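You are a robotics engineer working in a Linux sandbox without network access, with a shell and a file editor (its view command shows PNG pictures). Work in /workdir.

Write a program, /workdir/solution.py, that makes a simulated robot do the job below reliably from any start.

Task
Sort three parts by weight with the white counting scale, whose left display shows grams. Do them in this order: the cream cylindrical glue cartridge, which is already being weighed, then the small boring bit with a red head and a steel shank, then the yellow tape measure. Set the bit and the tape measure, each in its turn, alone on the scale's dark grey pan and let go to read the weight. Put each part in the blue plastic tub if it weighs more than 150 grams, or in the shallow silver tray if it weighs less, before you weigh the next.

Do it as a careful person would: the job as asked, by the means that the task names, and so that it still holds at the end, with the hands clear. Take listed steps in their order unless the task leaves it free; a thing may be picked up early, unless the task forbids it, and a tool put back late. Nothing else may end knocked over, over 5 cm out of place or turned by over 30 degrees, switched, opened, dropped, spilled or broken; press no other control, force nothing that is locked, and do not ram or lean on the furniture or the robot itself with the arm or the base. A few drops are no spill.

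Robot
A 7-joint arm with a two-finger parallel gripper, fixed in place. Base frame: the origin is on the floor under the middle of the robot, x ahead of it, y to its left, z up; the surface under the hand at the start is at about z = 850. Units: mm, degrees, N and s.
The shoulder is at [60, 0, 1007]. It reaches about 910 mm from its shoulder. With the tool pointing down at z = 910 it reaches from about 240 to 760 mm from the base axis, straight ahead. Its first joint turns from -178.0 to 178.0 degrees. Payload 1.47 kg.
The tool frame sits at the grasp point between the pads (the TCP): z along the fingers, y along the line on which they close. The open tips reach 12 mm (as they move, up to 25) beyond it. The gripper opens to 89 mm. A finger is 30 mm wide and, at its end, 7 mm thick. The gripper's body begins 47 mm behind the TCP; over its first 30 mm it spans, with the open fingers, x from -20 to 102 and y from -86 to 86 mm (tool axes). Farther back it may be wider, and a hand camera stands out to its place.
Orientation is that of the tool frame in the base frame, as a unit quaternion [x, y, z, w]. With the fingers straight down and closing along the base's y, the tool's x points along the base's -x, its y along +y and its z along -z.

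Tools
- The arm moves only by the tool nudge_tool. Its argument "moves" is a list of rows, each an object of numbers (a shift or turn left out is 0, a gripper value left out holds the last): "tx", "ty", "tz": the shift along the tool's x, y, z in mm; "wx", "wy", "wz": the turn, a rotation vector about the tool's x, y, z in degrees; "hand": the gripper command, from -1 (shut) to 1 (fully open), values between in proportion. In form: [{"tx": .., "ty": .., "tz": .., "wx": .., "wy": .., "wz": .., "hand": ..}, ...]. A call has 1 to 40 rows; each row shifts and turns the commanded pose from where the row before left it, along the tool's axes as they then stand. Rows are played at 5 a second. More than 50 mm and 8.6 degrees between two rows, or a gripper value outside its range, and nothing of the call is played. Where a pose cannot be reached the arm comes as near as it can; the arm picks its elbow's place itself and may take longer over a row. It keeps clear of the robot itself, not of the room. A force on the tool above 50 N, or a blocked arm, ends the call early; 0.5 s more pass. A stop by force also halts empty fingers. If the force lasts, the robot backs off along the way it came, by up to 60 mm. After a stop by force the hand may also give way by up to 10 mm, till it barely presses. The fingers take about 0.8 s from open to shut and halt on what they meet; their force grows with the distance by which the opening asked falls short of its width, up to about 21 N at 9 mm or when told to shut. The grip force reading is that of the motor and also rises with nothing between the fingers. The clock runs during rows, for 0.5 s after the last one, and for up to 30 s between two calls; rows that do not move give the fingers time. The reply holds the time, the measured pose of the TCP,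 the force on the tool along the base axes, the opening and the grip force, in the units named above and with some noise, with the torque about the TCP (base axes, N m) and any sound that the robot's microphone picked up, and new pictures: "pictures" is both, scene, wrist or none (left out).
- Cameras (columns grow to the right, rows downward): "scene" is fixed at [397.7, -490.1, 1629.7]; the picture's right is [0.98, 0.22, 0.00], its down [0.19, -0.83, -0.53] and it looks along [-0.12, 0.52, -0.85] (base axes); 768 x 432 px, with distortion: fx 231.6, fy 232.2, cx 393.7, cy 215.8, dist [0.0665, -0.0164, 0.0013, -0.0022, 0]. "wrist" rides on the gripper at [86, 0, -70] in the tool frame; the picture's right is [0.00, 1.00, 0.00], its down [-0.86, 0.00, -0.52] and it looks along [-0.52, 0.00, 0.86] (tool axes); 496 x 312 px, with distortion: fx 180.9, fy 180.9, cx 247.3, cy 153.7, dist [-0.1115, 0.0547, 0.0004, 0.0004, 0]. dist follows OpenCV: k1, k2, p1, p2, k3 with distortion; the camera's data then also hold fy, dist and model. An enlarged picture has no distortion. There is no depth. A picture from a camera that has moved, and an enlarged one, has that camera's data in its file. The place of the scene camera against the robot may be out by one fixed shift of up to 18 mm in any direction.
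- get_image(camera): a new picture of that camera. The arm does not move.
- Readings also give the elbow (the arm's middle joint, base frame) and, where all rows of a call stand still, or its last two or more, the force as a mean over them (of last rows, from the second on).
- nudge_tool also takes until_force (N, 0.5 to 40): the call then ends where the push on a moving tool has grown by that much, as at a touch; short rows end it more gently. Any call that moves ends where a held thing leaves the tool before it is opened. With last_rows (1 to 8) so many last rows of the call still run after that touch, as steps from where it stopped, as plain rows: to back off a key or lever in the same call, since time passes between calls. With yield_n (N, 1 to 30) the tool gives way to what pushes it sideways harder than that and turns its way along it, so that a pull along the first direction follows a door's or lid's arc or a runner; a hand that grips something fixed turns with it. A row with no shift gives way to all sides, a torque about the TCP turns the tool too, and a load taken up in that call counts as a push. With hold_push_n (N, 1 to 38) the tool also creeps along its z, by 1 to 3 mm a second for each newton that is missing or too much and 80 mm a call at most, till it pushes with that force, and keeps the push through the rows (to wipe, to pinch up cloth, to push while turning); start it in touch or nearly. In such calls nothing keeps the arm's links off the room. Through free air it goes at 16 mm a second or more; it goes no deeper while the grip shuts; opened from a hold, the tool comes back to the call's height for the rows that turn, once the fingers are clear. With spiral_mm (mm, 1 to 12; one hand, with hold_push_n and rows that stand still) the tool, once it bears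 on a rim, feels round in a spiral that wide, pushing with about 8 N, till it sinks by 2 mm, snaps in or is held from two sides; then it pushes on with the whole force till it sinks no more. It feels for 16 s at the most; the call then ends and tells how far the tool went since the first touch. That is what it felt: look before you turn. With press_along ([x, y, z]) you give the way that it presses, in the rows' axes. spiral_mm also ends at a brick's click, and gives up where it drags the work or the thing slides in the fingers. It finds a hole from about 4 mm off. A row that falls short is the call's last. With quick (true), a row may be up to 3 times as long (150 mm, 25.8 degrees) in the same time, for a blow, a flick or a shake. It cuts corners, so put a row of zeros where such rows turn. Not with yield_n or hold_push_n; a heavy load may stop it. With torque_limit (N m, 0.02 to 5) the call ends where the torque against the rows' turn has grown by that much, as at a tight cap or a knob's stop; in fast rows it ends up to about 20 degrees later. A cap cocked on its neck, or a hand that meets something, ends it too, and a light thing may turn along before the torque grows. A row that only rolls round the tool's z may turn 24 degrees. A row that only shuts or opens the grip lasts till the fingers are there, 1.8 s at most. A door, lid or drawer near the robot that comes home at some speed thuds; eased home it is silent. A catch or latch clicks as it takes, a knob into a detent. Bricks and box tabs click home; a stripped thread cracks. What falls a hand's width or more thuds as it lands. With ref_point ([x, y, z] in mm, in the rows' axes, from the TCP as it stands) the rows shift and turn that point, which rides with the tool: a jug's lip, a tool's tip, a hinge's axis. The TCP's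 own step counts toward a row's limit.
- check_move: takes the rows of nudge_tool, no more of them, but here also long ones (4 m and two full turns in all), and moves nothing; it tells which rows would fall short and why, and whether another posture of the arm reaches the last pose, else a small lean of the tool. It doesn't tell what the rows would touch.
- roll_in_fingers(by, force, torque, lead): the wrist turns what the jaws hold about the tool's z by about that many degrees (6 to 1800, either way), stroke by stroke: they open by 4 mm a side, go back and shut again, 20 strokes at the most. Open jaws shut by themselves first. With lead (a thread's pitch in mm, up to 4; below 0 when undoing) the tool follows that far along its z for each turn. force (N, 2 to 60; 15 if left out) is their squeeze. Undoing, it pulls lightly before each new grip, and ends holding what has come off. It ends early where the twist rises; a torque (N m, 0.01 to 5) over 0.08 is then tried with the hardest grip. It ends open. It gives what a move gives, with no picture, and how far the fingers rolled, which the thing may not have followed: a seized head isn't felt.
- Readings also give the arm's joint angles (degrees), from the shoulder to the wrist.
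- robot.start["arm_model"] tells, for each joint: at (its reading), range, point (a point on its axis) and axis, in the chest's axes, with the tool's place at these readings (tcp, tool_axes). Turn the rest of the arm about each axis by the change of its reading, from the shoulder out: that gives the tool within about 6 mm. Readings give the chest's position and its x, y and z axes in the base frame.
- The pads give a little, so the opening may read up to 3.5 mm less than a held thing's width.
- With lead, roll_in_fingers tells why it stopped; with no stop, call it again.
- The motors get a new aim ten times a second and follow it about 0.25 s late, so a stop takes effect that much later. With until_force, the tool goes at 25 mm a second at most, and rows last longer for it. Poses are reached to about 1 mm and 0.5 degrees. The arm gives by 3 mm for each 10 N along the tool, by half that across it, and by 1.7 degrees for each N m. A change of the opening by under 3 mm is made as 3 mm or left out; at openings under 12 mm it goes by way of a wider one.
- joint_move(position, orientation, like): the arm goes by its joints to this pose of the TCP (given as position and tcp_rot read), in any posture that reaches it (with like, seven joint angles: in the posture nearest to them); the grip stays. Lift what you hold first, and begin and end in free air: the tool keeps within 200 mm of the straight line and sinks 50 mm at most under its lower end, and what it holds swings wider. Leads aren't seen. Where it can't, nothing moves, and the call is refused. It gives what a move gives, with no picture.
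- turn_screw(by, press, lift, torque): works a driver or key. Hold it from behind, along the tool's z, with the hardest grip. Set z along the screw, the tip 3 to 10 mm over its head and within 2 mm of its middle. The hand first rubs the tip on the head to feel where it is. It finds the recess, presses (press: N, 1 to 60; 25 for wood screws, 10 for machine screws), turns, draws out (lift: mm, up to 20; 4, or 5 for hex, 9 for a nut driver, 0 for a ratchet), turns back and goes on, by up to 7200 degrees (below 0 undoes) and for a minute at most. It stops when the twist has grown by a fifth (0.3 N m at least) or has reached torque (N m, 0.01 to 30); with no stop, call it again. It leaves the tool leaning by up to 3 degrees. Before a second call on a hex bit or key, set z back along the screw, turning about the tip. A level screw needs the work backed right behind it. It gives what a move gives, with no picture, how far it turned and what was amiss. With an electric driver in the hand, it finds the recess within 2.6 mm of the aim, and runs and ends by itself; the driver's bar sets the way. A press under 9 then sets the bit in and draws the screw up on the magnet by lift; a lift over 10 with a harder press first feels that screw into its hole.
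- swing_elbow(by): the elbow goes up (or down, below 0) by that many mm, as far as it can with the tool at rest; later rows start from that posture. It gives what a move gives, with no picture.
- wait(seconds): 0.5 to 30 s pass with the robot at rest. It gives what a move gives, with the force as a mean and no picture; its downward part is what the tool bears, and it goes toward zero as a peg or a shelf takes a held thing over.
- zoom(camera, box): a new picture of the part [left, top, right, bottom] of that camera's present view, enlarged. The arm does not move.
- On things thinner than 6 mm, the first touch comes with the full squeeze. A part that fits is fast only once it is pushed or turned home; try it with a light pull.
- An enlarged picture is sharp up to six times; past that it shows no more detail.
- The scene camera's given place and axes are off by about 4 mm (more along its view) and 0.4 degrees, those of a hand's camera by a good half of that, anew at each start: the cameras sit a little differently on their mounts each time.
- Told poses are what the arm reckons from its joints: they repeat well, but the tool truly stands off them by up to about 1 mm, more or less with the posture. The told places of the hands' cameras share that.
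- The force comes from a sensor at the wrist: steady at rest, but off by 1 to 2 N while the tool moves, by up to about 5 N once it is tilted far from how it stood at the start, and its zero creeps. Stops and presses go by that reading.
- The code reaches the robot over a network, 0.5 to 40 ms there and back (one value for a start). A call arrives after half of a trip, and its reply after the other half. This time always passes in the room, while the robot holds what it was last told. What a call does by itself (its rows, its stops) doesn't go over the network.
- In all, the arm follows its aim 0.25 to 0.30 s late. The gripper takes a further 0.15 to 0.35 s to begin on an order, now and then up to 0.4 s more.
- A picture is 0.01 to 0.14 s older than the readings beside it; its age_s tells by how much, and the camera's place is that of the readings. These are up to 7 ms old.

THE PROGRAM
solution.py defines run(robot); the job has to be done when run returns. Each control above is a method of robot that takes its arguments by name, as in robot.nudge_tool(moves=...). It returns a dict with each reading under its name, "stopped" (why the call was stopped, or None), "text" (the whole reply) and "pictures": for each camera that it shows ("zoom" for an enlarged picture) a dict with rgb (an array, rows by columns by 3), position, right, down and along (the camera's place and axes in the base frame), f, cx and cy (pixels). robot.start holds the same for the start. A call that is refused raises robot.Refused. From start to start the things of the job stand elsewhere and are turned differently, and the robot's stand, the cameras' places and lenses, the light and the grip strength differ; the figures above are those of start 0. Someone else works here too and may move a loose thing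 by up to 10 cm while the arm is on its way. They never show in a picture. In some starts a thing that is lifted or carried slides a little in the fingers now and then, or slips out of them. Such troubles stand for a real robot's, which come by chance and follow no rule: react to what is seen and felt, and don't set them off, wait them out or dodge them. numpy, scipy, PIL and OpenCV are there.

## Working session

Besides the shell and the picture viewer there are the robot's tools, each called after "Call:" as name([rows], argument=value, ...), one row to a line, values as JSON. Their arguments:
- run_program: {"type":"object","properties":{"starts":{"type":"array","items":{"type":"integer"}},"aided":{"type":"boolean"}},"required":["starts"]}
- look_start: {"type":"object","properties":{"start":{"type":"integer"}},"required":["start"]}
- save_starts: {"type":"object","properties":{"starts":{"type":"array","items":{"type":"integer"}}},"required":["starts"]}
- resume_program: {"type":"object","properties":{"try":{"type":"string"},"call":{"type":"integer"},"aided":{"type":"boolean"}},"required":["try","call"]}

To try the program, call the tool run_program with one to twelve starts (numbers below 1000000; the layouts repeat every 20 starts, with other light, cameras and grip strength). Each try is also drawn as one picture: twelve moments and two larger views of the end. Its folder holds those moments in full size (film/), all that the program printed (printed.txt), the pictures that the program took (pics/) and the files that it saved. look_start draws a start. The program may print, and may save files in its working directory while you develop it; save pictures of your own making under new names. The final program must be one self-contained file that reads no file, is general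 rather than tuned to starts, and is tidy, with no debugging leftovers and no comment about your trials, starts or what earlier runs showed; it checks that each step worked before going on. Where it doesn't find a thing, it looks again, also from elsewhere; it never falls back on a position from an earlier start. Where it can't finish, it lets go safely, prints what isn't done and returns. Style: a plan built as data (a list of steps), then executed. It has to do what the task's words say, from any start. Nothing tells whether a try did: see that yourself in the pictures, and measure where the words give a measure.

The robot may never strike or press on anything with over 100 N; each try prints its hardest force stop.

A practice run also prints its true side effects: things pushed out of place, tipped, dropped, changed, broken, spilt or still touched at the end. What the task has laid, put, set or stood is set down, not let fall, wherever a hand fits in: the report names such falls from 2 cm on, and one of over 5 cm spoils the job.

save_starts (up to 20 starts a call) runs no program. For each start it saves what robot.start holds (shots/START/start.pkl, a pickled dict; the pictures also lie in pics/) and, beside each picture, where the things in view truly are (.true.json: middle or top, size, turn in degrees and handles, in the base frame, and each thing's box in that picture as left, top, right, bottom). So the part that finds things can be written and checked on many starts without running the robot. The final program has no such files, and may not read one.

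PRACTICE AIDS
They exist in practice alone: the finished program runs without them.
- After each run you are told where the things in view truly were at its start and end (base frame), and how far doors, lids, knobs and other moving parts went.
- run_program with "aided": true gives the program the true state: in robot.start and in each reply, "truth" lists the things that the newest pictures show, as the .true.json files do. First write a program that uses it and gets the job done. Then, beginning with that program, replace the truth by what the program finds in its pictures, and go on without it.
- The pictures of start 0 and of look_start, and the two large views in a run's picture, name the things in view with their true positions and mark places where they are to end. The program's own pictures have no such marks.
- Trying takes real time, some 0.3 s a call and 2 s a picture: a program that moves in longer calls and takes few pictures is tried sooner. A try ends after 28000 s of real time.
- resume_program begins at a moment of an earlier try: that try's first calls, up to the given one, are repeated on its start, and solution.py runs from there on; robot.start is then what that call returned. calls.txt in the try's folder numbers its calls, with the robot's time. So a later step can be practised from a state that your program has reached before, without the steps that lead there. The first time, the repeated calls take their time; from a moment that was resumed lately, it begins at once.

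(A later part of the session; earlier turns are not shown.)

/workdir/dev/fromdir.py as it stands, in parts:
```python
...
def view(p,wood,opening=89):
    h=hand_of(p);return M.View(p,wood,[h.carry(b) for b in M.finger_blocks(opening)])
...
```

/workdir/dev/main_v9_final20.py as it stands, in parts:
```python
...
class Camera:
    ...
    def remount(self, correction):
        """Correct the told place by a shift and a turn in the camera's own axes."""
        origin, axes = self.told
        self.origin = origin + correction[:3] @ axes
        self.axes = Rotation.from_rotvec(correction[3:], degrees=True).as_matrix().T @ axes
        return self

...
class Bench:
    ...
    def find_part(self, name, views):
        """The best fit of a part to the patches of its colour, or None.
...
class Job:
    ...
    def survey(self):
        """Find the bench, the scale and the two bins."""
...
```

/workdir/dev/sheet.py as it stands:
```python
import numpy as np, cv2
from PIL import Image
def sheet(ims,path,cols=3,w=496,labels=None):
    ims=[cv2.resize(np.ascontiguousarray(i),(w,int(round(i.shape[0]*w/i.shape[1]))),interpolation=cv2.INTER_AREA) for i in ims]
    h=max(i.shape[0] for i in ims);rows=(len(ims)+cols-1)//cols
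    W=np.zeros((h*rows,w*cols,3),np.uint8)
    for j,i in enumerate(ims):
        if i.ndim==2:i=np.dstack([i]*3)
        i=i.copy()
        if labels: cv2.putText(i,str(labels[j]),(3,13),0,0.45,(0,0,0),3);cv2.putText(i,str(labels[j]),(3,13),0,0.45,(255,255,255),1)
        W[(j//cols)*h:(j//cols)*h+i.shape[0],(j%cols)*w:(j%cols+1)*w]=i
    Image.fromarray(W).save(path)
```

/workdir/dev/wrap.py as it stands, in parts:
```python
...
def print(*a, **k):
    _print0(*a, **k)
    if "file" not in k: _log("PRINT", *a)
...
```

Call:
run_program(starts=[8272,8393,8414,8535,8656,8777,8898,8919,9013,9134,9257,9378])

```text
start 8272: the program ran to its end; ended at 325 s after 168 calls; force stops 0; side effects: none; picture: runs/046_start8272/film.png
truly, at the start (base frame, mm): glue cartridge middle [652.0, 249.0, 966.0], turned -105.0 degrees; picking tub middle [615.0, -250.0, 885.0], turned -75.0 degrees; hinge boring bit middle [573.0, 394.0, 881.0], turned 68.0 degrees; scale pan top [640.0, 150.0, 936.0], turned -90.0 degrees; drip tray middle [527.0, -540.0, 870.0], turned -130.0 degrees; tape measure middle [434.0, -224.0, 867.0], turned 102.0 degrees; piece weight dial middle [388.0, 50.0, 895.0], turned to -0.0 degrees (shut -60.0, open 60.0)
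truly, at the end (base frame, mm): glue cartridge middle [602.0, -200.0, 884.0], turned 178.0 degrees; picking tub middle [615.0, -250.0, 885.0], turned -75.0 degrees; hinge boring bit middle [529.0, -540.0, 885.0], turned -13.0 degrees; scale pan top [640.0, 150.0, 936.0], turned -90.0 degrees; drip tray middle [527.0, -540.0, 870.0], turned -130.0 degrees; tape measure middle [626.0, -286.0, 871.0], turned 48.0 degrees; piece weight dial middle [388.0, 50.0, 895.0], turned to -0.0 degrees (shut -60.0, open 60.0); scale pan middle [640.0, 150.0, 930.0], slid to -0.0 (shut -2.0, open 8.0); counting scale middle [600.0, 150.0, 894.0], turned -90.0 degrees; tare button middle [440.0, 240.0, 944.0], slid to -0.0 (shut 0.0, open 4.0); third bottom right small parts cabinet drawer middle [915.0, 55.0, 1309.0], slid to 0.0 (shut 0.0, open 125.0); coat hook middle [904.0, 133.0, 1311.0], turned -75.0 degrees
truly, parts that move: piece weight dial turns from -60 (shut) to 60 (open) degrees: -0 at the start, -0 to -0 on the way, -0 at the end; scale pan slides from -2 (shut) to 8 (open) mm: 0.2 at the start, -0 to 0.2 on the way, -0 at the end; tare button slides from 0 (shut) to 4 (open) mm: -0 at the start, -0 to -0 on the way, -0 at the end; third bottom right small parts cabinet drawer slides from 0 (shut) to 125 (open) mm: 0 at the start, 0 to 0 on the way, 0 at the end; third bottom third small parts cabinet drawer slides from 0 (shut) to 125 (open) mm: 0 at the start, 0 to 0 on the way, 0 at the end; print button slides from 0 (shut) to 4 (open) mm: -0 at the start, -0 to -0 on the way, -0 at the end; printer lid turns from 0 (shut) to 95 (open) degrees: -0 at the start, -0 to -0 on the way, -0 at the end; repair wax stick drawer slides from 0 (shut) to 440 (open) mm: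 0 at the start, 0 to 0 on the way, 0 at the end
glue cartridge: 197 g, for the tub
boring bit: 90 g, for the tray
tape measure: 200 g, for the tub

start 8393: the program ran to its end; ended at 420 s after 228 calls; force stops 0; side effects: none; picture: runs/046_start8393/film.png
truly, at the start (base frame, mm): glue cartridge middle [528.0, 694.0, 966.0], turned -55.0 degrees; picking tub middle [641.0, 180.0, 885.0], turned 35.0 degrees; hinge boring bit middle [32.0, 713.0, 881.0], turned -100.0 degrees; scale pan top [453.0, 594.0, 936.0], turned -45.0 degrees; drip tray middle [856.0, 0.0, 870.0], turned 63.0 degrees; tape measure middle [345.0, 272.0, 867.0], turned 112.0 degrees; tare button middle [247.0, 516.0, 944.0], slid to -0.0 (shut 0.0, open 4.0); piece weight dial middle [345.0, 345.0, 895.0], turned to -0.0 degrees (shut -60.0, open 60.0)
truly, at the end (base frame, mm): glue cartridge middle [668.0, 228.0, 884.0], turned -32.0 degrees; picking tub middle [641.0, 180.0, 885.0], turned 35.0 degrees; hinge boring bit middle [831.0, -34.0, 885.0], turned 102.0 degrees; scale pan top [453.0, 594.0, 936.0], turned -45.0 degrees; drip tray middle [856.0, 0.0, 870.0], turned 63.0 degrees; tape measure middle [601.0, 156.0, 887.0], turned -73.0 degrees; piece weight dial middle [345.0, 345.0, 895.0], turned to -0.0 degrees (shut -60.0, open 60.0)
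truly, parts that move: tare button slides from 0 (shut) to 4 (open) mm: -0 at the start, -0 to -0 on the way, -0 at the end; piece weight dial turns from -60 (shut) to 60 (open) degrees: -0 at the start, -0 to -0 on the way, -0 at the end; scale pan slides from -2 (shut) to 8 (open) mm: 0.2 at the start, -0 to 0.3 on the way, -0 at the end; print button slides from 0 (shut) to 4 (open) mm: -0 at the start, -0 to -0 on the way, -0 at the end; printer lid turns from 0 (shut) to 95 (open) degrees: -0 at the start, -0 to -0 on the way, -0 at the end; gauge plunger slides from 0 (shut) to 45 (open) mm: -0 at the start, -0 to -0 on the way, -0 at the end
glue cartridge: 197 g, for the tub
the glue cartridge fell out of the fingers
trying again: stopped in row 5: the held thing left the tool; the commanded pose is now the measured one
boring bit: 90 g, for the tray
the boring bit fell out of the fingers
trying again: stopped in row 12: the held thing left the tool; the commanded pose is now the measured one
the tape measure fell out of the fingers
trying again: stopped in row 6: the held thing left the tool; the commanded pose is now the measured one
tape measure: 200 g, for the tub
the tape measure fell out of the fingers
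trying again: stopped in row 11: the held thing left the tool; the commanded pose is now the measured one
the tape measure fell out of the fingers
trying again: stopped in row 12: the held thing left the tool; the commanded pose is now the measured one

start 8414: the program ran to its end; ended at 316 s after 173 calls; force stops 0; side effects: none; picture: runs/046_start8414/film.png
truly, at the start (base frame, mm): glue cartridge middle [551.0, 149.0, 967.0], turned 114.0 degrees; picking tub middle [636.0, -159.0, 885.0], turned -4.0 degrees; hinge boring bit middle [465.0, 494.0, 881.0], turned 169.0 degrees; scale pan top [690.0, 100.0, 936.0], turned -90.0 degrees; drip tray middle [554.0, -450.0, 870.0], turned -100.0 degrees; tape measure middle [398.0, -139.0, 867.0], turned 172.0 degrees; tare button middle [490.0, 190.0, 944.0], slid to -0.0 (shut 0.0, open 4.0); print button middle [604.0, 415.0, 931.0], slid to -0.0 (shut 0.0, open 4.0); piece weight dial middle [438.0, 0.0, 895.0], turned to -0.0 degrees (shut -60.0, open 60.0)
truly, at the end (base frame, mm): glue cartridge middle [688.0, -162.0, 884.0], turned 95.0 degrees; picking tub middle [636.0, -159.0, 885.0], turned -4.0 degrees; hinge boring bit middle [557.0, -451.0, 885.0], turned 97.0 degrees; scale pan top [690.0, 100.0, 936.0], turned -90.0 degrees; drip tray middle [554.0, -450.0, 870.0], turned -100.0 degrees; tape measure middle [588.0, -154.0, 871.0], turned -152.0 degrees; piece weight dial middle [438.0, 0.0, 895.0], turned to -0.0 degrees (shut -60.0, open 60.0)
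truly, parts that move: tare button slides from 0 (shut) to 4 (open) mm: -0 at the start, -0 to -0 on the way, -0 at the end; print button slides from 0 (shut) to 4 (open) mm: -0 at the start, -0 to -0 on the way, -0 at the end; piece weight dial turns from -60 (shut) to 60 (open) degrees: -0 at the start, -0 to -0 on the way, -0 at the end; scale pan slides from -2 (shut) to 8 (open) mm: 0.1 at the start, -0 to 0.2 on the way, -0 at the end; printer lid turns from 0 (shut) to 95 (open) degrees: -0 at the start, -0 to -0 on the way, -0 at the end; repair wax stick drawer slides from 0 (shut) to 440 (open) mm: 0 at the start, 0 to 0 on the way, 0 at the end
glue cartridge: 200 g, for the tub
boring bit: 90 g, for the tray
tape measure: 200 g, for the tub

start 8535: the program ran to its end; ended at 355 s after 195 calls; force stops 0; side effects: none; picture: runs/046_start8535/film.png
truly, at the start (base frame, mm): glue cartridge middle [549.0, 5.0, 967.0], turned 157.0 degrees; picking tub middle [670.0, -180.0, 885.0], turned 180.0 degrees; hinge boring bit middle [385.0, 465.0, 881.0], turned 35.0 degrees; scale pan top [690.0, 100.0, 936.0], turned -90.0 degrees; drip tray middle [463.0, -611.0, 870.0], turned 168.0 degrees; tape measure middle [398.0, -198.0, 867.0], turned 60.0 degrees; piece weight dial middle [438.0, 0.0, 895.0], turned to -0.0 degrees (shut -60.0, open 60.0); tare button middle [490.0, 190.0, 944.0], slid to -0.0 (shut 0.0, open 4.0); scale pan middle [690.0, 100.0, 930.0], slid to 0.1 (shut -2.0, open 8.0); counting scale middle [650.0, 100.0, 894.0], turned -90.0 degrees
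truly, at the end (base frame, mm): glue cartridge middle [620.0, -181.0, 884.0], turned 140.0 degrees; picking tub middle [670.0, -180.0, 885.0], turned -180.0 degrees; hinge boring bit middle [433.0, -609.0, 885.0], turned -76.0 degrees; scale pan top [690.0, 100.0, 936.0], turned -90.0 degrees; drip tray middle [463.0, -611.0, 870.0], turned 168.0 degrees; tape measure middle [723.0, -181.0, 871.0], turned 56.0 degrees; piece weight dial middle [438.0, 0.0, 895.0], turned to -0.0 degrees (shut -60.0, open 60.0)
truly, parts that move: piece weight dial turns from -60 (shut) to 60 (open) degrees: -0 at the start, -0 to -0 on the way, -0 at the end; tare button slides from 0 (shut) to 4 (open) mm: -0 at the start, -0 to -0 on the way, -0 at the end; scale pan slides from -2 (shut) to 8 (open) mm: 0.1 at the start, -0 to 0.2 on the way, -0 at the end; print button slides from 0 (shut) to 4 (open) mm: -0 at the start, -0 to -0 on the way, -0 at the end; printer lid turns from 0 (shut) to 95 (open) degrees: -0 at the start, -0 to -0 on the way, -0 at the end; repair wax stick drawer slides from 0 (shut) to 440 (open) mm: 0 at the start, 0 to 0 on the way, 0 at the end; third bottom third small parts cabinet drawer slides from 0 (shut) to 125 (open) mm: 0 at the start, 0 to 0 on the way, 0 at the end; third bottom right small parts cabinet drawer slides from 0 (shut) to 125 (open) mm: 0 at the start, 0 to 0 on the way, 0 at the end
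glue cartridge: 200 g, for the tub
boring bit: 90 g, for the tray
the tape measure fell out of the fingers
trying again: stopped in row 7: the held thing left the tool; the commanded pose is now the measured one
the tape measure fell out of the fingers
trying again: stopped in row 7: the held thing left the tool; the commanded pose is now the measured one
tape measure: 200 g, for the tub

start 8656: the program ran to its end; ended at 345 s after 187 calls; force stops 0; side effects: none; picture: runs/046_start8656/film.png
truly, at the start (base frame, mm): glue cartridge middle [570.0, 164.0, 966.0], turned -154.0 degrees; picking tub middle [670.0, -130.0, 885.0], turned -180.0 degrees; hinge boring bit middle [569.0, 341.0, 881.0], turned -113.0 degrees; scale pan top [690.0, 150.0, 936.0], turned -90.0 degrees; drip tray middle [577.0, -609.0, 870.0], turned 34.0 degrees; tape measure middle [364.0, -217.0, 867.0], turned 145.0 degrees
truly, at the end (base frame, mm): glue cartridge middle [619.0, -129.0, 884.0], turned 165.0 degrees; picking tub middle [670.0, -130.0, 885.0], turned -180.0 degrees; hinge boring bit middle [577.0, -612.0, 885.0], turned 99.0 degrees; scale pan top [690.0, 150.0, 936.0], turned -90.0 degrees; drip tray middle [577.0, -609.0, 870.0], turned 34.0 degrees; tape measure middle [711.0, -131.0, 871.0], turned 142.0 degrees; piece weight dial middle [438.0, 50.0, 895.0], turned to -0.0 degrees (shut -60.0, open 60.0); scale pan middle [690.0, 150.0, 930.0], slid to -0.0 (shut -2.0, open 8.0); tare button middle [490.0, 240.0, 944.0], slid to -0.0 (shut 0.0, open 4.0); counting scale middle [650.0, 150.0, 894.0], turned -90.0 degrees
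truly, parts that move: piece weight dial turns from -60 (shut) to 60 (open) degrees: -0 at the start, -0 to -0 on the way, -0 at the end; scale pan slides from -2 (shut) to 8 (open) mm: 0.2 at the start, -0 to 0.2 on the way, -0 at the end; tare button slides from 0 (shut) to 4 (open) mm: -0 at the start, -0 to -0 on the way, -0 at the end; print button slides from 0 (shut) to 4 (open) mm: -0 at the start, -0 to -0 on the way, -0 at the end; repair wax stick drawer slides from 0 (shut) to 440 (open) mm: 0 at the start, 0 to 0 on the way, 0 at the end; printer lid turns from 0 (shut) to 95 (open) degrees: -0 at the start, -0 to -0 on the way, -0 at the end; third bottom right small parts cabinet drawer slides from 0 (shut) to 125 (open) mm: 0 at the start, 0 to 0 on the way, 0 at the end
glue cartridge: 200 g, for the tub
the boring bit fell out of the fingers
trying again: stopped in row 4: the held thing left the tool; the commanded pose is now the measured one
boring bit: 90 g, for the tray
tape measure: 200 g, for the tub

start 8777: the program ran to its end; ended at 284 s after 160 calls; force stops 0; side effects: none; picture: runs/046_start8777/film.png
truly, at the start (base frame, mm): glue cartridge middle [612.0, 28.0, 966.0], turned -96.0 degrees; picking tub middle [541.0, -229.0, 885.0], turned 102.0 degrees; hinge boring bit middle [531.0, 282.0, 881.0], turned -14.0 degrees; scale pan top [640.0, 100.0, 936.0], turned -90.0 degrees; drip tray middle [446.0, -495.0, 870.0], turned 171.0 degrees; tape measure middle [341.0, -256.0, 867.0], turned 77.0 degrees; tare button middle [440.0, 190.0, 944.0], slid to -0.0 (shut 0.0, open 4.0); piece weight dial middle [388.0, 0.0, 895.0], turned to -0.0 degrees (shut -60.0, open 60.0); counting scale middle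 [600.0, 100.0, 894.0], turned -90.0 degrees; scale pan middle [640.0, 100.0, 930.0], slid to 0.2 (shut -2.0, open 8.0)
truly, at the end (base frame, mm): glue cartridge middle [551.0, -278.0, 884.0], turned -155.0 degrees; picking tub middle [541.0, -229.0, 885.0], turned 102.0 degrees; hinge boring bit middle [445.0, -494.0, 885.0], turned -160.0 degrees; scale pan top [640.0, 100.0, 936.0], turned -90.0 degrees; drip tray middle [446.0, -495.0, 870.0], turned 171.0 degrees; tape measure middle [537.0, -190.0, 871.0], turned 47.0 degrees; piece weight dial middle [388.0, 0.0, 895.0], turned to -0.0 degrees (shut -60.0, open 60.0)
truly, parts that move: tare button slides from 0 (shut) to 4 (open) mm: -0 at the start, -0 to -0 on the way, -0 at the end; piece weight dial turns from -60 (shut) to 60 (open) degrees: -0 at the start, -0 to -0 on the way, -0 at the end; scale pan slides from -2 (shut) to 8 (open) mm: 0.2 at the start, -0 to 0.2 on the way, -0 at the end; third bottom right small parts cabinet drawer slides from 0 (shut) to 125 (open) mm: 0 at the start, 0 to 0 on the way, 0 at the end; third bottom third small parts cabinet drawer slides from 0 (shut) to 125 (open) mm: 0 at the start, 0 to 0 on the way, 0 at the end; third third right small parts cabinet drawer slides from 0 (shut) to 125 (open) mm: 0 at the start, 0 to 0 on the way, 0 at the end; third third third small parts cabinet drawer slides from 0 (shut) to 125 (open) mm: 0 at the start, 0 to 0 on the way, 0 at the end; print button slides from 0 (shut) to 4 (open) mm: -0 at the start, -0 to -0 on the way, -0 at the end
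glue cartridge: 197 g, for the tub
boring bit: 90 g, for the tray
tape measure: 200 g, for the tub

start 8898: the program ran to its end; ended at 280 s after 155 calls; force stops 0; side effects: none; picture: runs/046_start8898/film.png
truly, at the start (base frame, mm): glue cartridge middle [737.0, 190.0, 966.0], turned -24.0 degrees; picking tub middle [670.0, -180.0, 885.0], turned -180.0 degrees; hinge boring bit middle [422.0, 500.0, 881.0], turned -102.0 degrees; scale pan top [690.0, 100.0, 936.0], turned -90.0 degrees; drip tray middle [646.0, -543.0, 870.0], turned -105.0 degrees; tape measure middle [419.0, -211.0, 867.0], turned 83.0 degrees; tare button middle [490.0, 190.0, 944.0], slid to -0.0 (shut 0.0, open 4.0); piece weight dial middle [438.0, 0.0, 895.0], turned to -0.0 degrees (shut -60.0, open 60.0)
truly, at the end (base frame, mm): glue cartridge middle [722.0, -179.0, 884.0], turned -40.0 degrees; picking tub middle [670.0, -180.0, 885.0], turned -180.0 degrees; hinge boring bit middle [647.0, -540.0, 885.0], turned 158.0 degrees; scale pan top [690.0, 100.0, 936.0], turned -90.0 degrees; drip tray middle [646.0, -543.0, 870.0], turned -105.0 degrees; tape measure middle [623.0, -179.0, 871.0], turned 56.0 degrees; piece weight dial middle [438.0, 0.0, 895.0], turned to -0.0 degrees (shut -60.0, open 60.0); scale pan middle [690.0, 100.0, 930.0], slid to -0.0 (shut -2.0, open 8.0); counting scale middle [650.0, 100.0, 894.0], turned -90.0 degrees; tare button middle [490.0, 190.0, 944.0], slid to -0.0 (shut 0.0, open 4.0)
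truly, parts that move: tare button slides from 0 (shut) to 4 (open) mm: -0 at the start, -0 to -0 on the way, -0 at the end; piece weight dial turns from -60 (shut) to 60 (open) degrees: -0 at the start, -0 to -0 on the way, -0 at the end; scale pan slides from -2 (shut) to 8 (open) mm: 0.2 at the start, -0 to 0.4 on the way, -0 at the end; print button slides from 0 (shut) to 4 (open) mm: -0 at the start, -0 to -0 on the way, -0 at the end; printer lid turns from 0 (shut) to 95 (open) degrees: -0 at the start, -0 to -0 on the way, -0 at the end; third bottom second small parts cabinet drawer slides from 0 (shut) to 125 (open) mm: 0 at the start, 0 to 0 on the way, 0 at the end; repair wax stick drawer slides from 0 (shut) to 440 (open) mm: 0 at the start, 0 to 0 on the way, 0 at the end; third bottom right small parts cabinet drawer slides from 0 (shut) to 125 (open) mm: 0 at the start, 0 to 0 on the way, 0 at the end
glue cartridge: 197 g, for the tub
boring bit: 90 g, for the tray
tape measure: 200 g, for the tub

start 8919: the program ran to its end; ended at 281 s after 158 calls; force stops 0; side effects: none; picture: runs/046_start8919/film.png
truly, at the start (base frame, mm): glue cartridge middle [652.0, 97.0, 966.0], turned 38.0 degrees; picking tub middle [685.0, -182.0, 885.0], turned -179.0 degrees; hinge boring bit middle [462.0, 225.0, 881.0], turned 18.0 degrees; scale pan top [740.0, 100.0, 936.0], turned -90.0 degrees; drip tray middle [703.0, -429.0, 870.0], turned 26.0 degrees; tape measure middle [411.0, -356.0, 867.0], turned 95.0 degrees; piece weight dial middle [488.0, 0.0, 895.0], turned to -0.0 degrees (shut -60.0, open 60.0)
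truly, at the end (base frame, mm): glue cartridge middle [635.0, -183.0, 884.0], turned 13.0 degrees; picking tub middle [685.0, -182.0, 885.0], turned -179.0 degrees; hinge boring bit middle [677.0, -443.0, 885.0], turned -7.0 degrees; scale pan top [740.0, 100.0, 936.0], turned -90.0 degrees; drip tray middle [703.0, -429.0, 870.0], turned 26.0 degrees; tape measure middle [736.0, -182.0, 871.0], turned 149.0 degrees; piece weight dial middle [488.0, 0.0, 895.0], turned to -0.0 degrees (shut -60.0, open 60.0)
truly, parts that move: piece weight dial turns from -60 (shut) to 60 (open) degrees: -0 at the start, -0 to -0 on the way, -0 at the end; tare button slides from 0 (shut) to 4 (open) mm: -0 at the start, -0 to -0 on the way, -0 at the end; scale pan slides from -2 (shut) to 8 (open) mm: 0.2 at the start, -0 to 0.3 on the way, -0 at the end; print button slides from 0 (shut) to 4 (open) mm: -0 at the start, -0 to -0 on the way, -0 at the end; printer lid turns from 0 (shut) to 95 (open) degrees: -0 at the start, -0 to -0 on the way, -0 at the end; third bottom third small parts cabinet drawer slides from 0 (shut) to 125 (open) mm: 0 at the start, 0 to 0 on the way, 0 at the end; third bottom right small parts cabinet drawer slides from 0 (shut) to 125 (open) mm: 0 at the start, 0 to 0 on the way, 0 at the end; third bottom second small parts cabinet drawer slides from 0 (shut) to 125 (open) mm: 0 at the start, 0 to 0 on the way, 0 at the end
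glue cartridge: 197 g, for the tub
boring bit: 90 g, for the tray
tape measure: 200 g, for the tub

start 9013: the program ran to its end; ended at 288 s after 153 calls; force stops 0; side effects: none; picture: runs/046_start9013/film.png
truly, at the start (base frame, mm): glue cartridge middle [528.0, 694.0, 966.0], turned -55.0 degrees; picking tub middle [641.0, 180.0, 885.0], turned 35.0 degrees; hinge boring bit middle [32.0, 713.0, 881.0], turned -100.0 degrees; scale pan top [453.0, 594.0, 936.0], turned -45.0 degrees; drip tray middle [856.0, 0.0, 870.0], turned 63.0 degrees; tape measure middle [345.0, 272.0, 867.0], turned 112.0 degrees; piece weight dial middle [345.0, 345.0, 895.0], turned to -0.0 degrees (shut -60.0, open 60.0); tare button middle [247.0, 516.0, 944.0], slid to -0.0 (shut 0.0, open 4.0)
truly, at the end (base frame, mm): glue cartridge middle [656.0, 215.0, 884.0], turned -34.0 degrees; picking tub middle [641.0, 180.0, 885.0], turned 35.0 degrees; hinge boring bit middle [859.0, -2.0, 885.0], turned -169.0 degrees; scale pan top [453.0, 594.0, 936.0], turned -45.0 degrees; drip tray middle [856.0, 0.0, 870.0], turned 63.0 degrees; tape measure middle [601.0, 151.0, 871.0], turned 30.0 degrees; piece weight dial middle [345.0, 345.0, 895.0], turned to -0.0 degrees (shut -60.0, open 60.0)
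truly, parts that move: piece weight dial turns from -60 (shut) to 60 (open) degrees: -0 at the start, -0 to -0 on the way, -0 at the end; tare button slides from 0 (shut) to 4 (open) mm: -0 at the start, -0 to -0 on the way, -0 at the end; scale pan slides from -2 (shut) to 8 (open) mm: 0.2 at the start, -0 to 0.2 on the way, -0 at the end; print button slides from 0 (shut) to 4 (open) mm: -0 at the start, -0 to -0 on the way, -0 at the end; third bottom third small parts cabinet drawer slides from 0 (shut) to 125 (open) mm: 0 at the start, 0 to 0 on the way, 0 at the end; third bottom second small parts cabinet drawer slides from 0 (shut) to 125 (open) mm: 0 at the start, 0 to 0 on the way, 0 at the end; third bottom right small parts cabinet drawer slides from 0 (shut) to 125 (open) mm: 0 at the start, 0 to 0 on the way, 0 at the end; printer lid turns from 0 (shut) to 95 (open) degrees: -0 at the start, -0 to -0 on the way, -0 at the end
glue cartridge: 197 g, for the tub
boring bit: 90 g, for the tray
tape measure: 200 g, for the tub

start 9134: the program ran to its end; ended at 336 s after 191 calls; force stops 0; side effects: none; picture: runs/046_start9134/film.png
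truly, at the start (base frame, mm): glue cartridge middle [551.0, 149.0, 967.0], turned 114.0 degrees; picking tub middle [636.0, -159.0, 885.0], turned -4.0 degrees; hinge boring bit middle [465.0, 494.0, 881.0], turned 169.0 degrees; scale pan top [690.0, 100.0, 936.0], turned -90.0 degrees; drip tray middle [554.0, -450.0, 870.0], turned -100.0 degrees; tape measure middle [398.0, -139.0, 867.0], turned 172.0 degrees; piece weight dial middle [438.0, 0.0, 895.0], turned to -0.0 degrees (shut -60.0, open 60.0)
truly, at the end (base frame, mm): glue cartridge middle [588.0, -155.0, 884.0], turned 71.0 degrees; picking tub middle [636.0, -159.0, 885.0], turned -4.0 degrees; hinge boring bit middle [556.0, -451.0, 885.0], turned 104.0 degrees; scale pan top [690.0, 100.0, 936.0], turned -90.0 degrees; drip tray middle [554.0, -450.0, 870.0], turned -100.0 degrees; tape measure middle [677.0, -161.0, 871.0], turned 134.0 degrees; piece weight dial middle [438.0, 0.0, 895.0], turned to -0.0 degrees (shut -60.0, open 60.0)
truly, parts that move: piece weight dial turns from -60 (shut) to 60 (open) degrees: -0 at the start, -0 to -0 on the way, -0 at the end; tare button slides from 0 (shut) to 4 (open) mm: -0 at the start, -0 to -0 on the way, -0 at the end; scale pan slides from -2 (shut) to 8 (open) mm: 0.1 at the start, -0 to 0.4 on the way, -0 at the end; print button slides from 0 (shut) to 4 (open) mm: -0 at the start, -0 to -0 on the way, -0 at the end; printer lid turns from 0 (shut) to 95 (open) degrees: -0 at the start, -0 to -0 on the way, -0 at the end; repair wax stick drawer slides from 0 (shut) to 440 (open) mm: 0 at the start, 0 to 0 on the way, 0 at the end; gauge plunger slides from 0 (shut) to 45 (open) mm: -0 at the start, -0 to -0 on the way, -0 at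 the end
glue cartridge: 200 g, for the tub
the glue cartridge fell out of the fingers
trying again: stopped in row 6: the held thing left the tool; the commanded pose is now the measured one
boring bit: 90 g, for the tray
tape measure: 200 g, for the tub
the tape measure fell out of the fingers
trying again: stopped in row 7: the held thing left the tool; the commanded pose is now the measured one

start 9257: the program ran to its end; ended at 278 s after 156 calls; force stops 0; side effects: none; picture: runs/046_start9257/film.png
truly, at the start (base frame, mm): glue cartridge middle [612.0, 28.0, 966.0], turned -96.0 degrees; picking tub middle [541.0, -229.0, 885.0], turned 102.0 degrees; hinge boring bit middle [531.0, 282.0, 881.0], turned -14.0 degrees; scale pan top [640.0, 100.0, 936.0], turned -90.0 degrees; drip tray middle [446.0, -495.0, 870.0], turned 171.0 degrees; tape measure middle [341.0, -256.0, 867.0], turned 77.0 degrees; piece weight dial middle [388.0, 0.0, 895.0], turned to -0.0 degrees (shut -60.0, open 60.0)
truly, at the end (base frame, mm): glue cartridge middle [552.0, -280.0, 884.0], turned -155.0 degrees; picking tub middle [541.0, -229.0, 885.0], turned 102.0 degrees; hinge boring bit middle [448.0, -496.0, 885.0], turned -158.0 degrees; scale pan top [640.0, 100.0, 936.0], turned -90.0 degrees; drip tray middle [446.0, -495.0, 870.0], turned 171.0 degrees; tape measure middle [533.0, -189.0, 871.0], turned 47.0 degrees; piece weight dial middle [388.0, 0.0, 895.0], turned to -0.0 degrees (shut -60.0, open 60.0)
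truly, parts that move: piece weight dial turns from -60 (shut) to 60 (open) degrees: -0 at the start, -0 to -0 on the way, -0 at the end; scale pan slides from -2 (shut) to 8 (open) mm: 0.2 at the start, -0 to 0.2 on the way, -0 at the end; tare button slides from 0 (shut) to 4 (open) mm: -0 at the start, -0 to -0 on the way, -0 at the end; third bottom right small parts cabinet drawer slides from 0 (shut) to 125 (open) mm: 0 at the start, 0 to 0 on the way, 0 at the end; third third right small parts cabinet drawer slides from 0 (shut) to 125 (open) mm: 0 at the start, 0 to 0 on the way, 0 at the end; print button slides from 0 (shut) to 4 (open) mm: -0 at the start, -0 to -0 on the way, -0 at the end; third bottom third small parts cabinet drawer slides from 0 (shut) to 125 (open) mm: 0 at the start, 0 to 0 on the way, 0 at the end; third bottom second small parts cabinet drawer slides from 0 (shut) to 125 (open) mm: 0 at the start, 0 to 0 on the way, 0 at the end
glue cartridge: 197 g, for the tub
boring bit: 90 g, for the tray
tape measure: 200 g, for the tub

start 9378: the program ran to its end; ended at 310 s after 173 calls; force stops 0; side effects: none; picture: runs/046_start9378/film.png
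truly, at the start (base frame, mm): glue cartridge middle [737.0, 190.0, 966.0], turned -24.0 degrees; picking tub middle [670.0, -180.0, 885.0], turned -180.0 degrees; hinge boring bit middle [422.0, 500.0, 881.0], turned -102.0 degrees; scale pan top [690.0, 100.0, 936.0], turned -90.0 degrees; drip tray middle [646.0, -543.0, 870.0], turned -105.0 degrees; tape measure middle [419.0, -211.0, 867.0], turned 83.0 degrees; tare button middle [490.0, 190.0, 944.0], slid to -0.0 (shut 0.0, open 4.0); print button middle [604.0, 415.0, 931.0], slid to -0.0 (shut 0.0, open 4.0); piece weight dial middle [438.0, 0.0, 895.0], turned to -0.0 degrees (shut -60.0, open 60.0); counting scale middle [650.0, 100.0, 894.0], turned -90.0 degrees; scale pan middle [690.0, 100.0, 930.0], slid to 0.2 (shut -2.0, open 8.0)
truly, at the end (base frame, mm): glue cartridge middle [620.0, -182.0, 884.0], turned -50.0 degrees; picking tub middle [670.0, -180.0, 885.0], turned -180.0 degrees; hinge boring bit middle [645.0, -545.0, 885.0], turned 169.0 degrees; scale pan top [690.0, 100.0, 936.0], turned -90.0 degrees; drip tray middle [646.0, -543.0, 870.0], turned -105.0 degrees; tape measure middle [721.0, -180.0, 871.0], turned 116.0 degrees; piece weight dial middle [438.0, 0.0, 895.0], turned to -0.0 degrees (shut -60.0, open 60.0); scale pan middle [690.0, 100.0, 930.0], slid to -0.0 (shut -2.0, open 8.0); tare button middle [490.0, 190.0, 944.0], slid to -0.0 (shut 0.0, open 4.0); counting scale middle [650.0, 100.0, 894.0], turned -90.0 degrees
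truly, parts that move: tare button slides from 0 (shut) to 4 (open) mm: -0 at the start, -0 to -0 on the way, -0 at the end; print button slides from 0 (shut) to 4 (open) mm: -0 at the start, -0 to -0 on the way, -0 at the end; piece weight dial turns from -60 (shut) to 60 (open) degrees: -0 at the start, -0 to -0 on the way, -0 at the end; scale pan slides from -2 (shut) to 8 (open) mm: 0.2 at the start, -0 to 0.4 on the way, -0 at the end; printer lid turns from 0 (shut) to 95 (open) degrees: -0 at the start, -0 to -0 on the way, -0 at the end; third bottom second small parts cabinet drawer slides from 0 (shut) to 125 (open) mm: 0 at the start, 0 to 0 on the way, 0 at the end; third bottom third small parts cabinet drawer slides from 0 (shut) to 125 (open) mm: 0 at the start, 0 to 0 on the way, 0 at the end; third bottom right small parts cabinet drawer slides from 0 (shut) to 125 (open) mm: 0 at the start, 0 to 0 on the way, 0 at the end
glue cartridge: 197 g, for the tub
the glue cartridge fell out of the fingers
trying again: stopped in row 7: the held thing left the tool; the commanded pose is now the measured one
boring bit: 90 g, for the tray
tape measure: 200 g, for the tub
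```

View /workdir/runs/046_start8393/film.png

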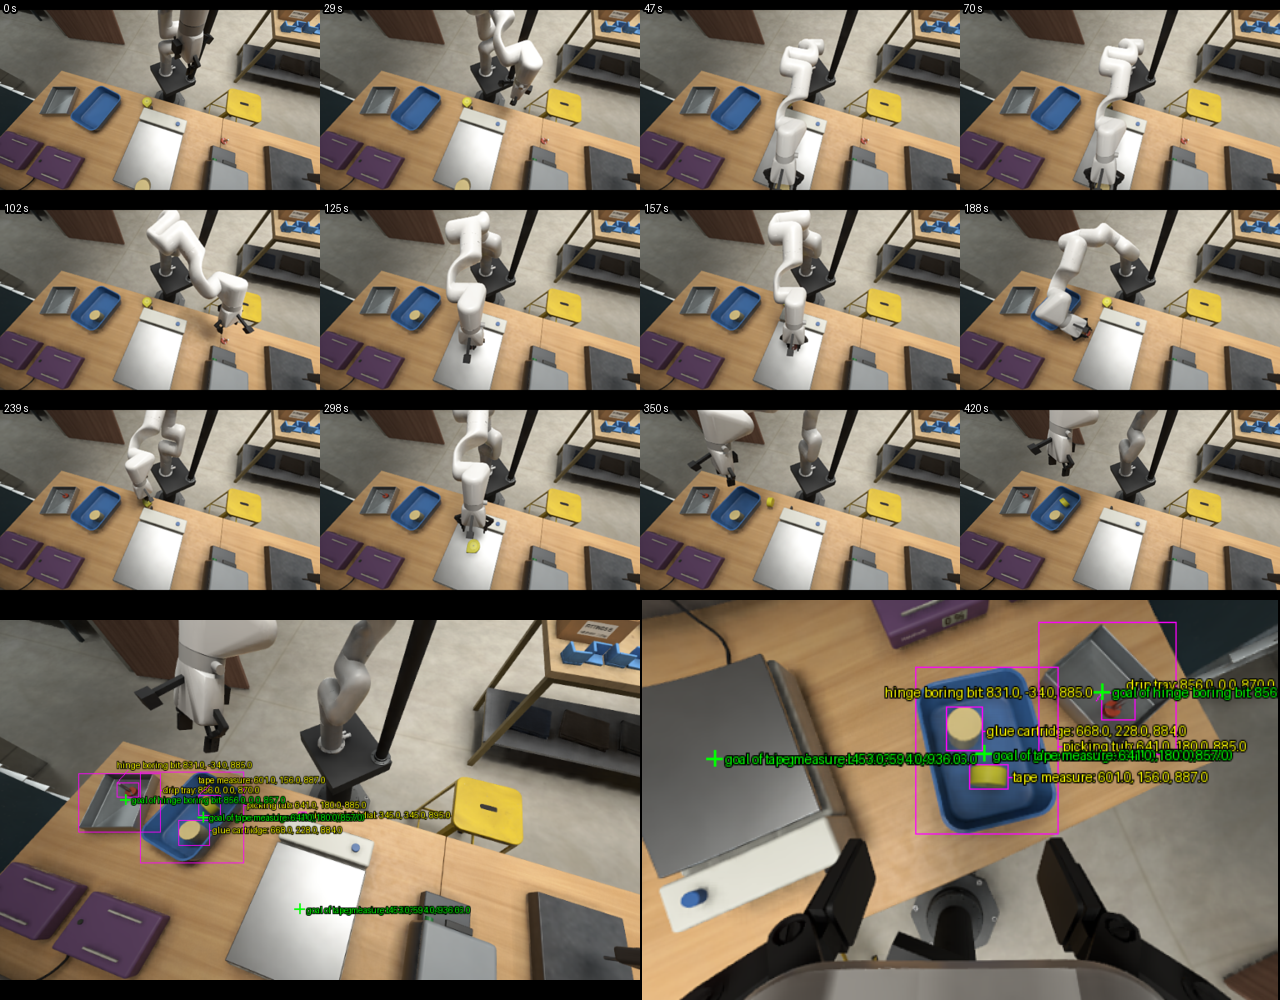

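```bash
cd /workdir; cat dev/fromdir.py; ls runs/045_start7767/pics | grep png | tr '\n' ' '; grep -n "get_image\|zoom" runs/045_start7767/calls.txt | wc -l
```

```text
import json,glob,numpy as np,main as M,cv2
from PIL import Image
from sheet import sheet
np.set_printoptions(precision=2,suppress=True,linewidth=200)
def load(run,cam='wrist'):
    out=[]
    for f in sorted(glob.glob(f'/workdir/runs/{run}/pics/*_{cam}.json')):
        p=json.load(open(f));p['rgb']=np.array(Image.open(f[:-4]+'png').convert('RGB'));p['n']=int(f.split('/')[-1][:3]);out.append(p)
    return out
def hand_of(p):
    r,d,a=(np.array(p[k]) for k in('right','down','along'))
    c,s=np.cos(np.radians(31)),np.sin(np.radians(31))
    z=a*c-d*s;x=-a*s-d*c;y=r
    pos=np.array(p['position'])-86*x+70*z
    return M.HandPose(pos,np.degrees(np.arctan2(y[0],-y[1])),np.degrees(np.arctan2(x[2],-z[2])))
def view(p,wood,opening=89):
    h=hand_of(p);return M.View(p,wood,[h.carry(b) for b in M.finger_blocks(opening)])
def survey(run):
    P=load(run);wood=M.wood_chroma(P[0]);V=[view(p,wood) for p in P[:6]]
    B=M.Bench();B.find_top(V);ok=[B.find_station(n,V) for n in M.STATIONS]
    mount=B.calibrate(V)
    for v in V:B.carve(v)
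    return P,wood,V,B,mount
000_scene.png 000_wrist.png 004_wrist.png 006_wrist.png 009_wrist.png 011_wrist.png 014_wrist.png 018_wrist.png 020_wrist.png 023_wrist.png 024_zoom.png 026_zoom.png 030_wrist.png 032_wrist.png 034_wrist.png 044_wrist.png 052_wrist.png 054_wrist.png 057_wrist.png 059_wrist.png 062_wrist.png 079_wrist.png 081_wrist.png 082_zoom.png 084_zoom.png 088_wrist.png 090_wrist.png 093_wrist.png 102_wrist.png 109_wrist.png 111_wrist.png 114_wrist.png 116_wrist.png 118_wrist.png 121_wrist.png 133_wrist.png 136_wrist.png 138_wrist.png 153_wrist.png 155_wrist.png 156_zoom.png 159_zoom.png 162_wrist.png 164_wrist.png 166_wrist.png 174_wrist.png 182_wrist.png 184_wrist.png 186_wrist.png 189_wrist.png 191_wrist.png 193_wrist.png 195_wrist.png 197_wrist.png 199_wrist.png 202_wrist.png 204_wrist.png 55
```

```bash
cd /workdir/dev; cat > t_7767.py <<'E'
from fromdir import *
P,wood,V,B,mount=survey('045_start7767')
ims=[]
for p in P:
    if p['n'] in (118,121,133,136):
        v=view(p,wood).remount(mount)
        s=B.find_part('tape measure',[v])
        print(p['n'],None if s is None else (s.pose,round(s.match,2)))
        ims.append(p['rgb'])
Image.fromarray(np.vstack([np.hstack(ims[:2]),np.hstack(ims[2:])])).save('/workdir/dev/o7767.png')
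E
python t_7767.py; cd ..; for d in runs/04[3-6]_*; do echo -n "$(grep -c 'fell out' $d/printed.txt) "; done; echo; cat runs/04[3-6]_*/printed.txt | grep -v ' g, for the' | sed 's/row [0-9]*/row N/' | sort | uniq -c; grep -l 'fell out' runs/04[3-6]_*/printed.txt | wc -l; cmp solution.py dev/main_v9_final20.py && echo unchanged; grep -n "open(\|import\|truth\|start [0-9]" solution.py
```

```text
118 (array([ 496.59, -121.23,  850.  ,  220.68]), np.float64(0.62))
121 (array([ 490.76, -112.79,  850.  ,    0.81]), np.float64(0.98))
133 (array([402.06, -95.9 , 850.  ,   2.44]), np.float64(0.85))
136 (array([402.04, -95.44, 850.  ,  -0.23]), np.float64(0.92))
0 0 0 1 0 0 0 0 1 2 0 0 0 0 1 0 0 1 0 0 0 2 0 0 0 0 2 0 0 0 0 0 0 5 0 2 1 0 0 0 0 2 0 1 
      5 the boring bit fell out of the fingers
      7 the glue cartridge fell out of the fingers
      9 the tape measure fell out of the fingers
     21 trying again: stopped in row N: the held thing left the tool; the commanded pose is now the measured one
      1 trying again: the fingers closed to 0.0 mm
12
unchanged
7:from dataclasses import dataclass, replace
8:from itertools import cycle, product
10:import cv2
11:import numpy as np
12:from scipy.ndimage import map_coordinates
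13:from scipy.optimize import least_squares
14:from scipy.spatial.transform import Rotation
```

View /workdir/dev/o7767.png

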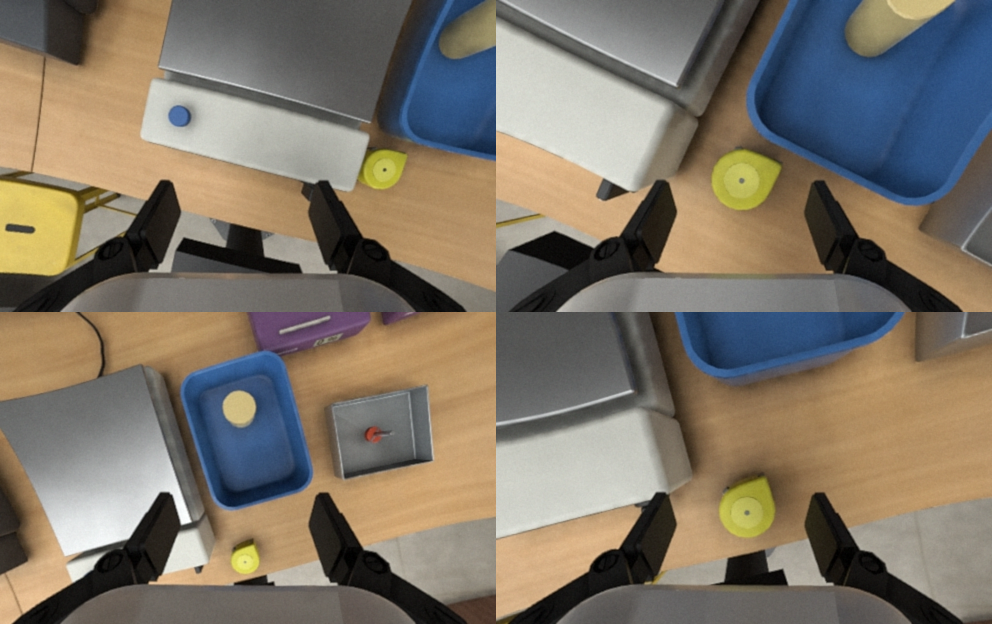

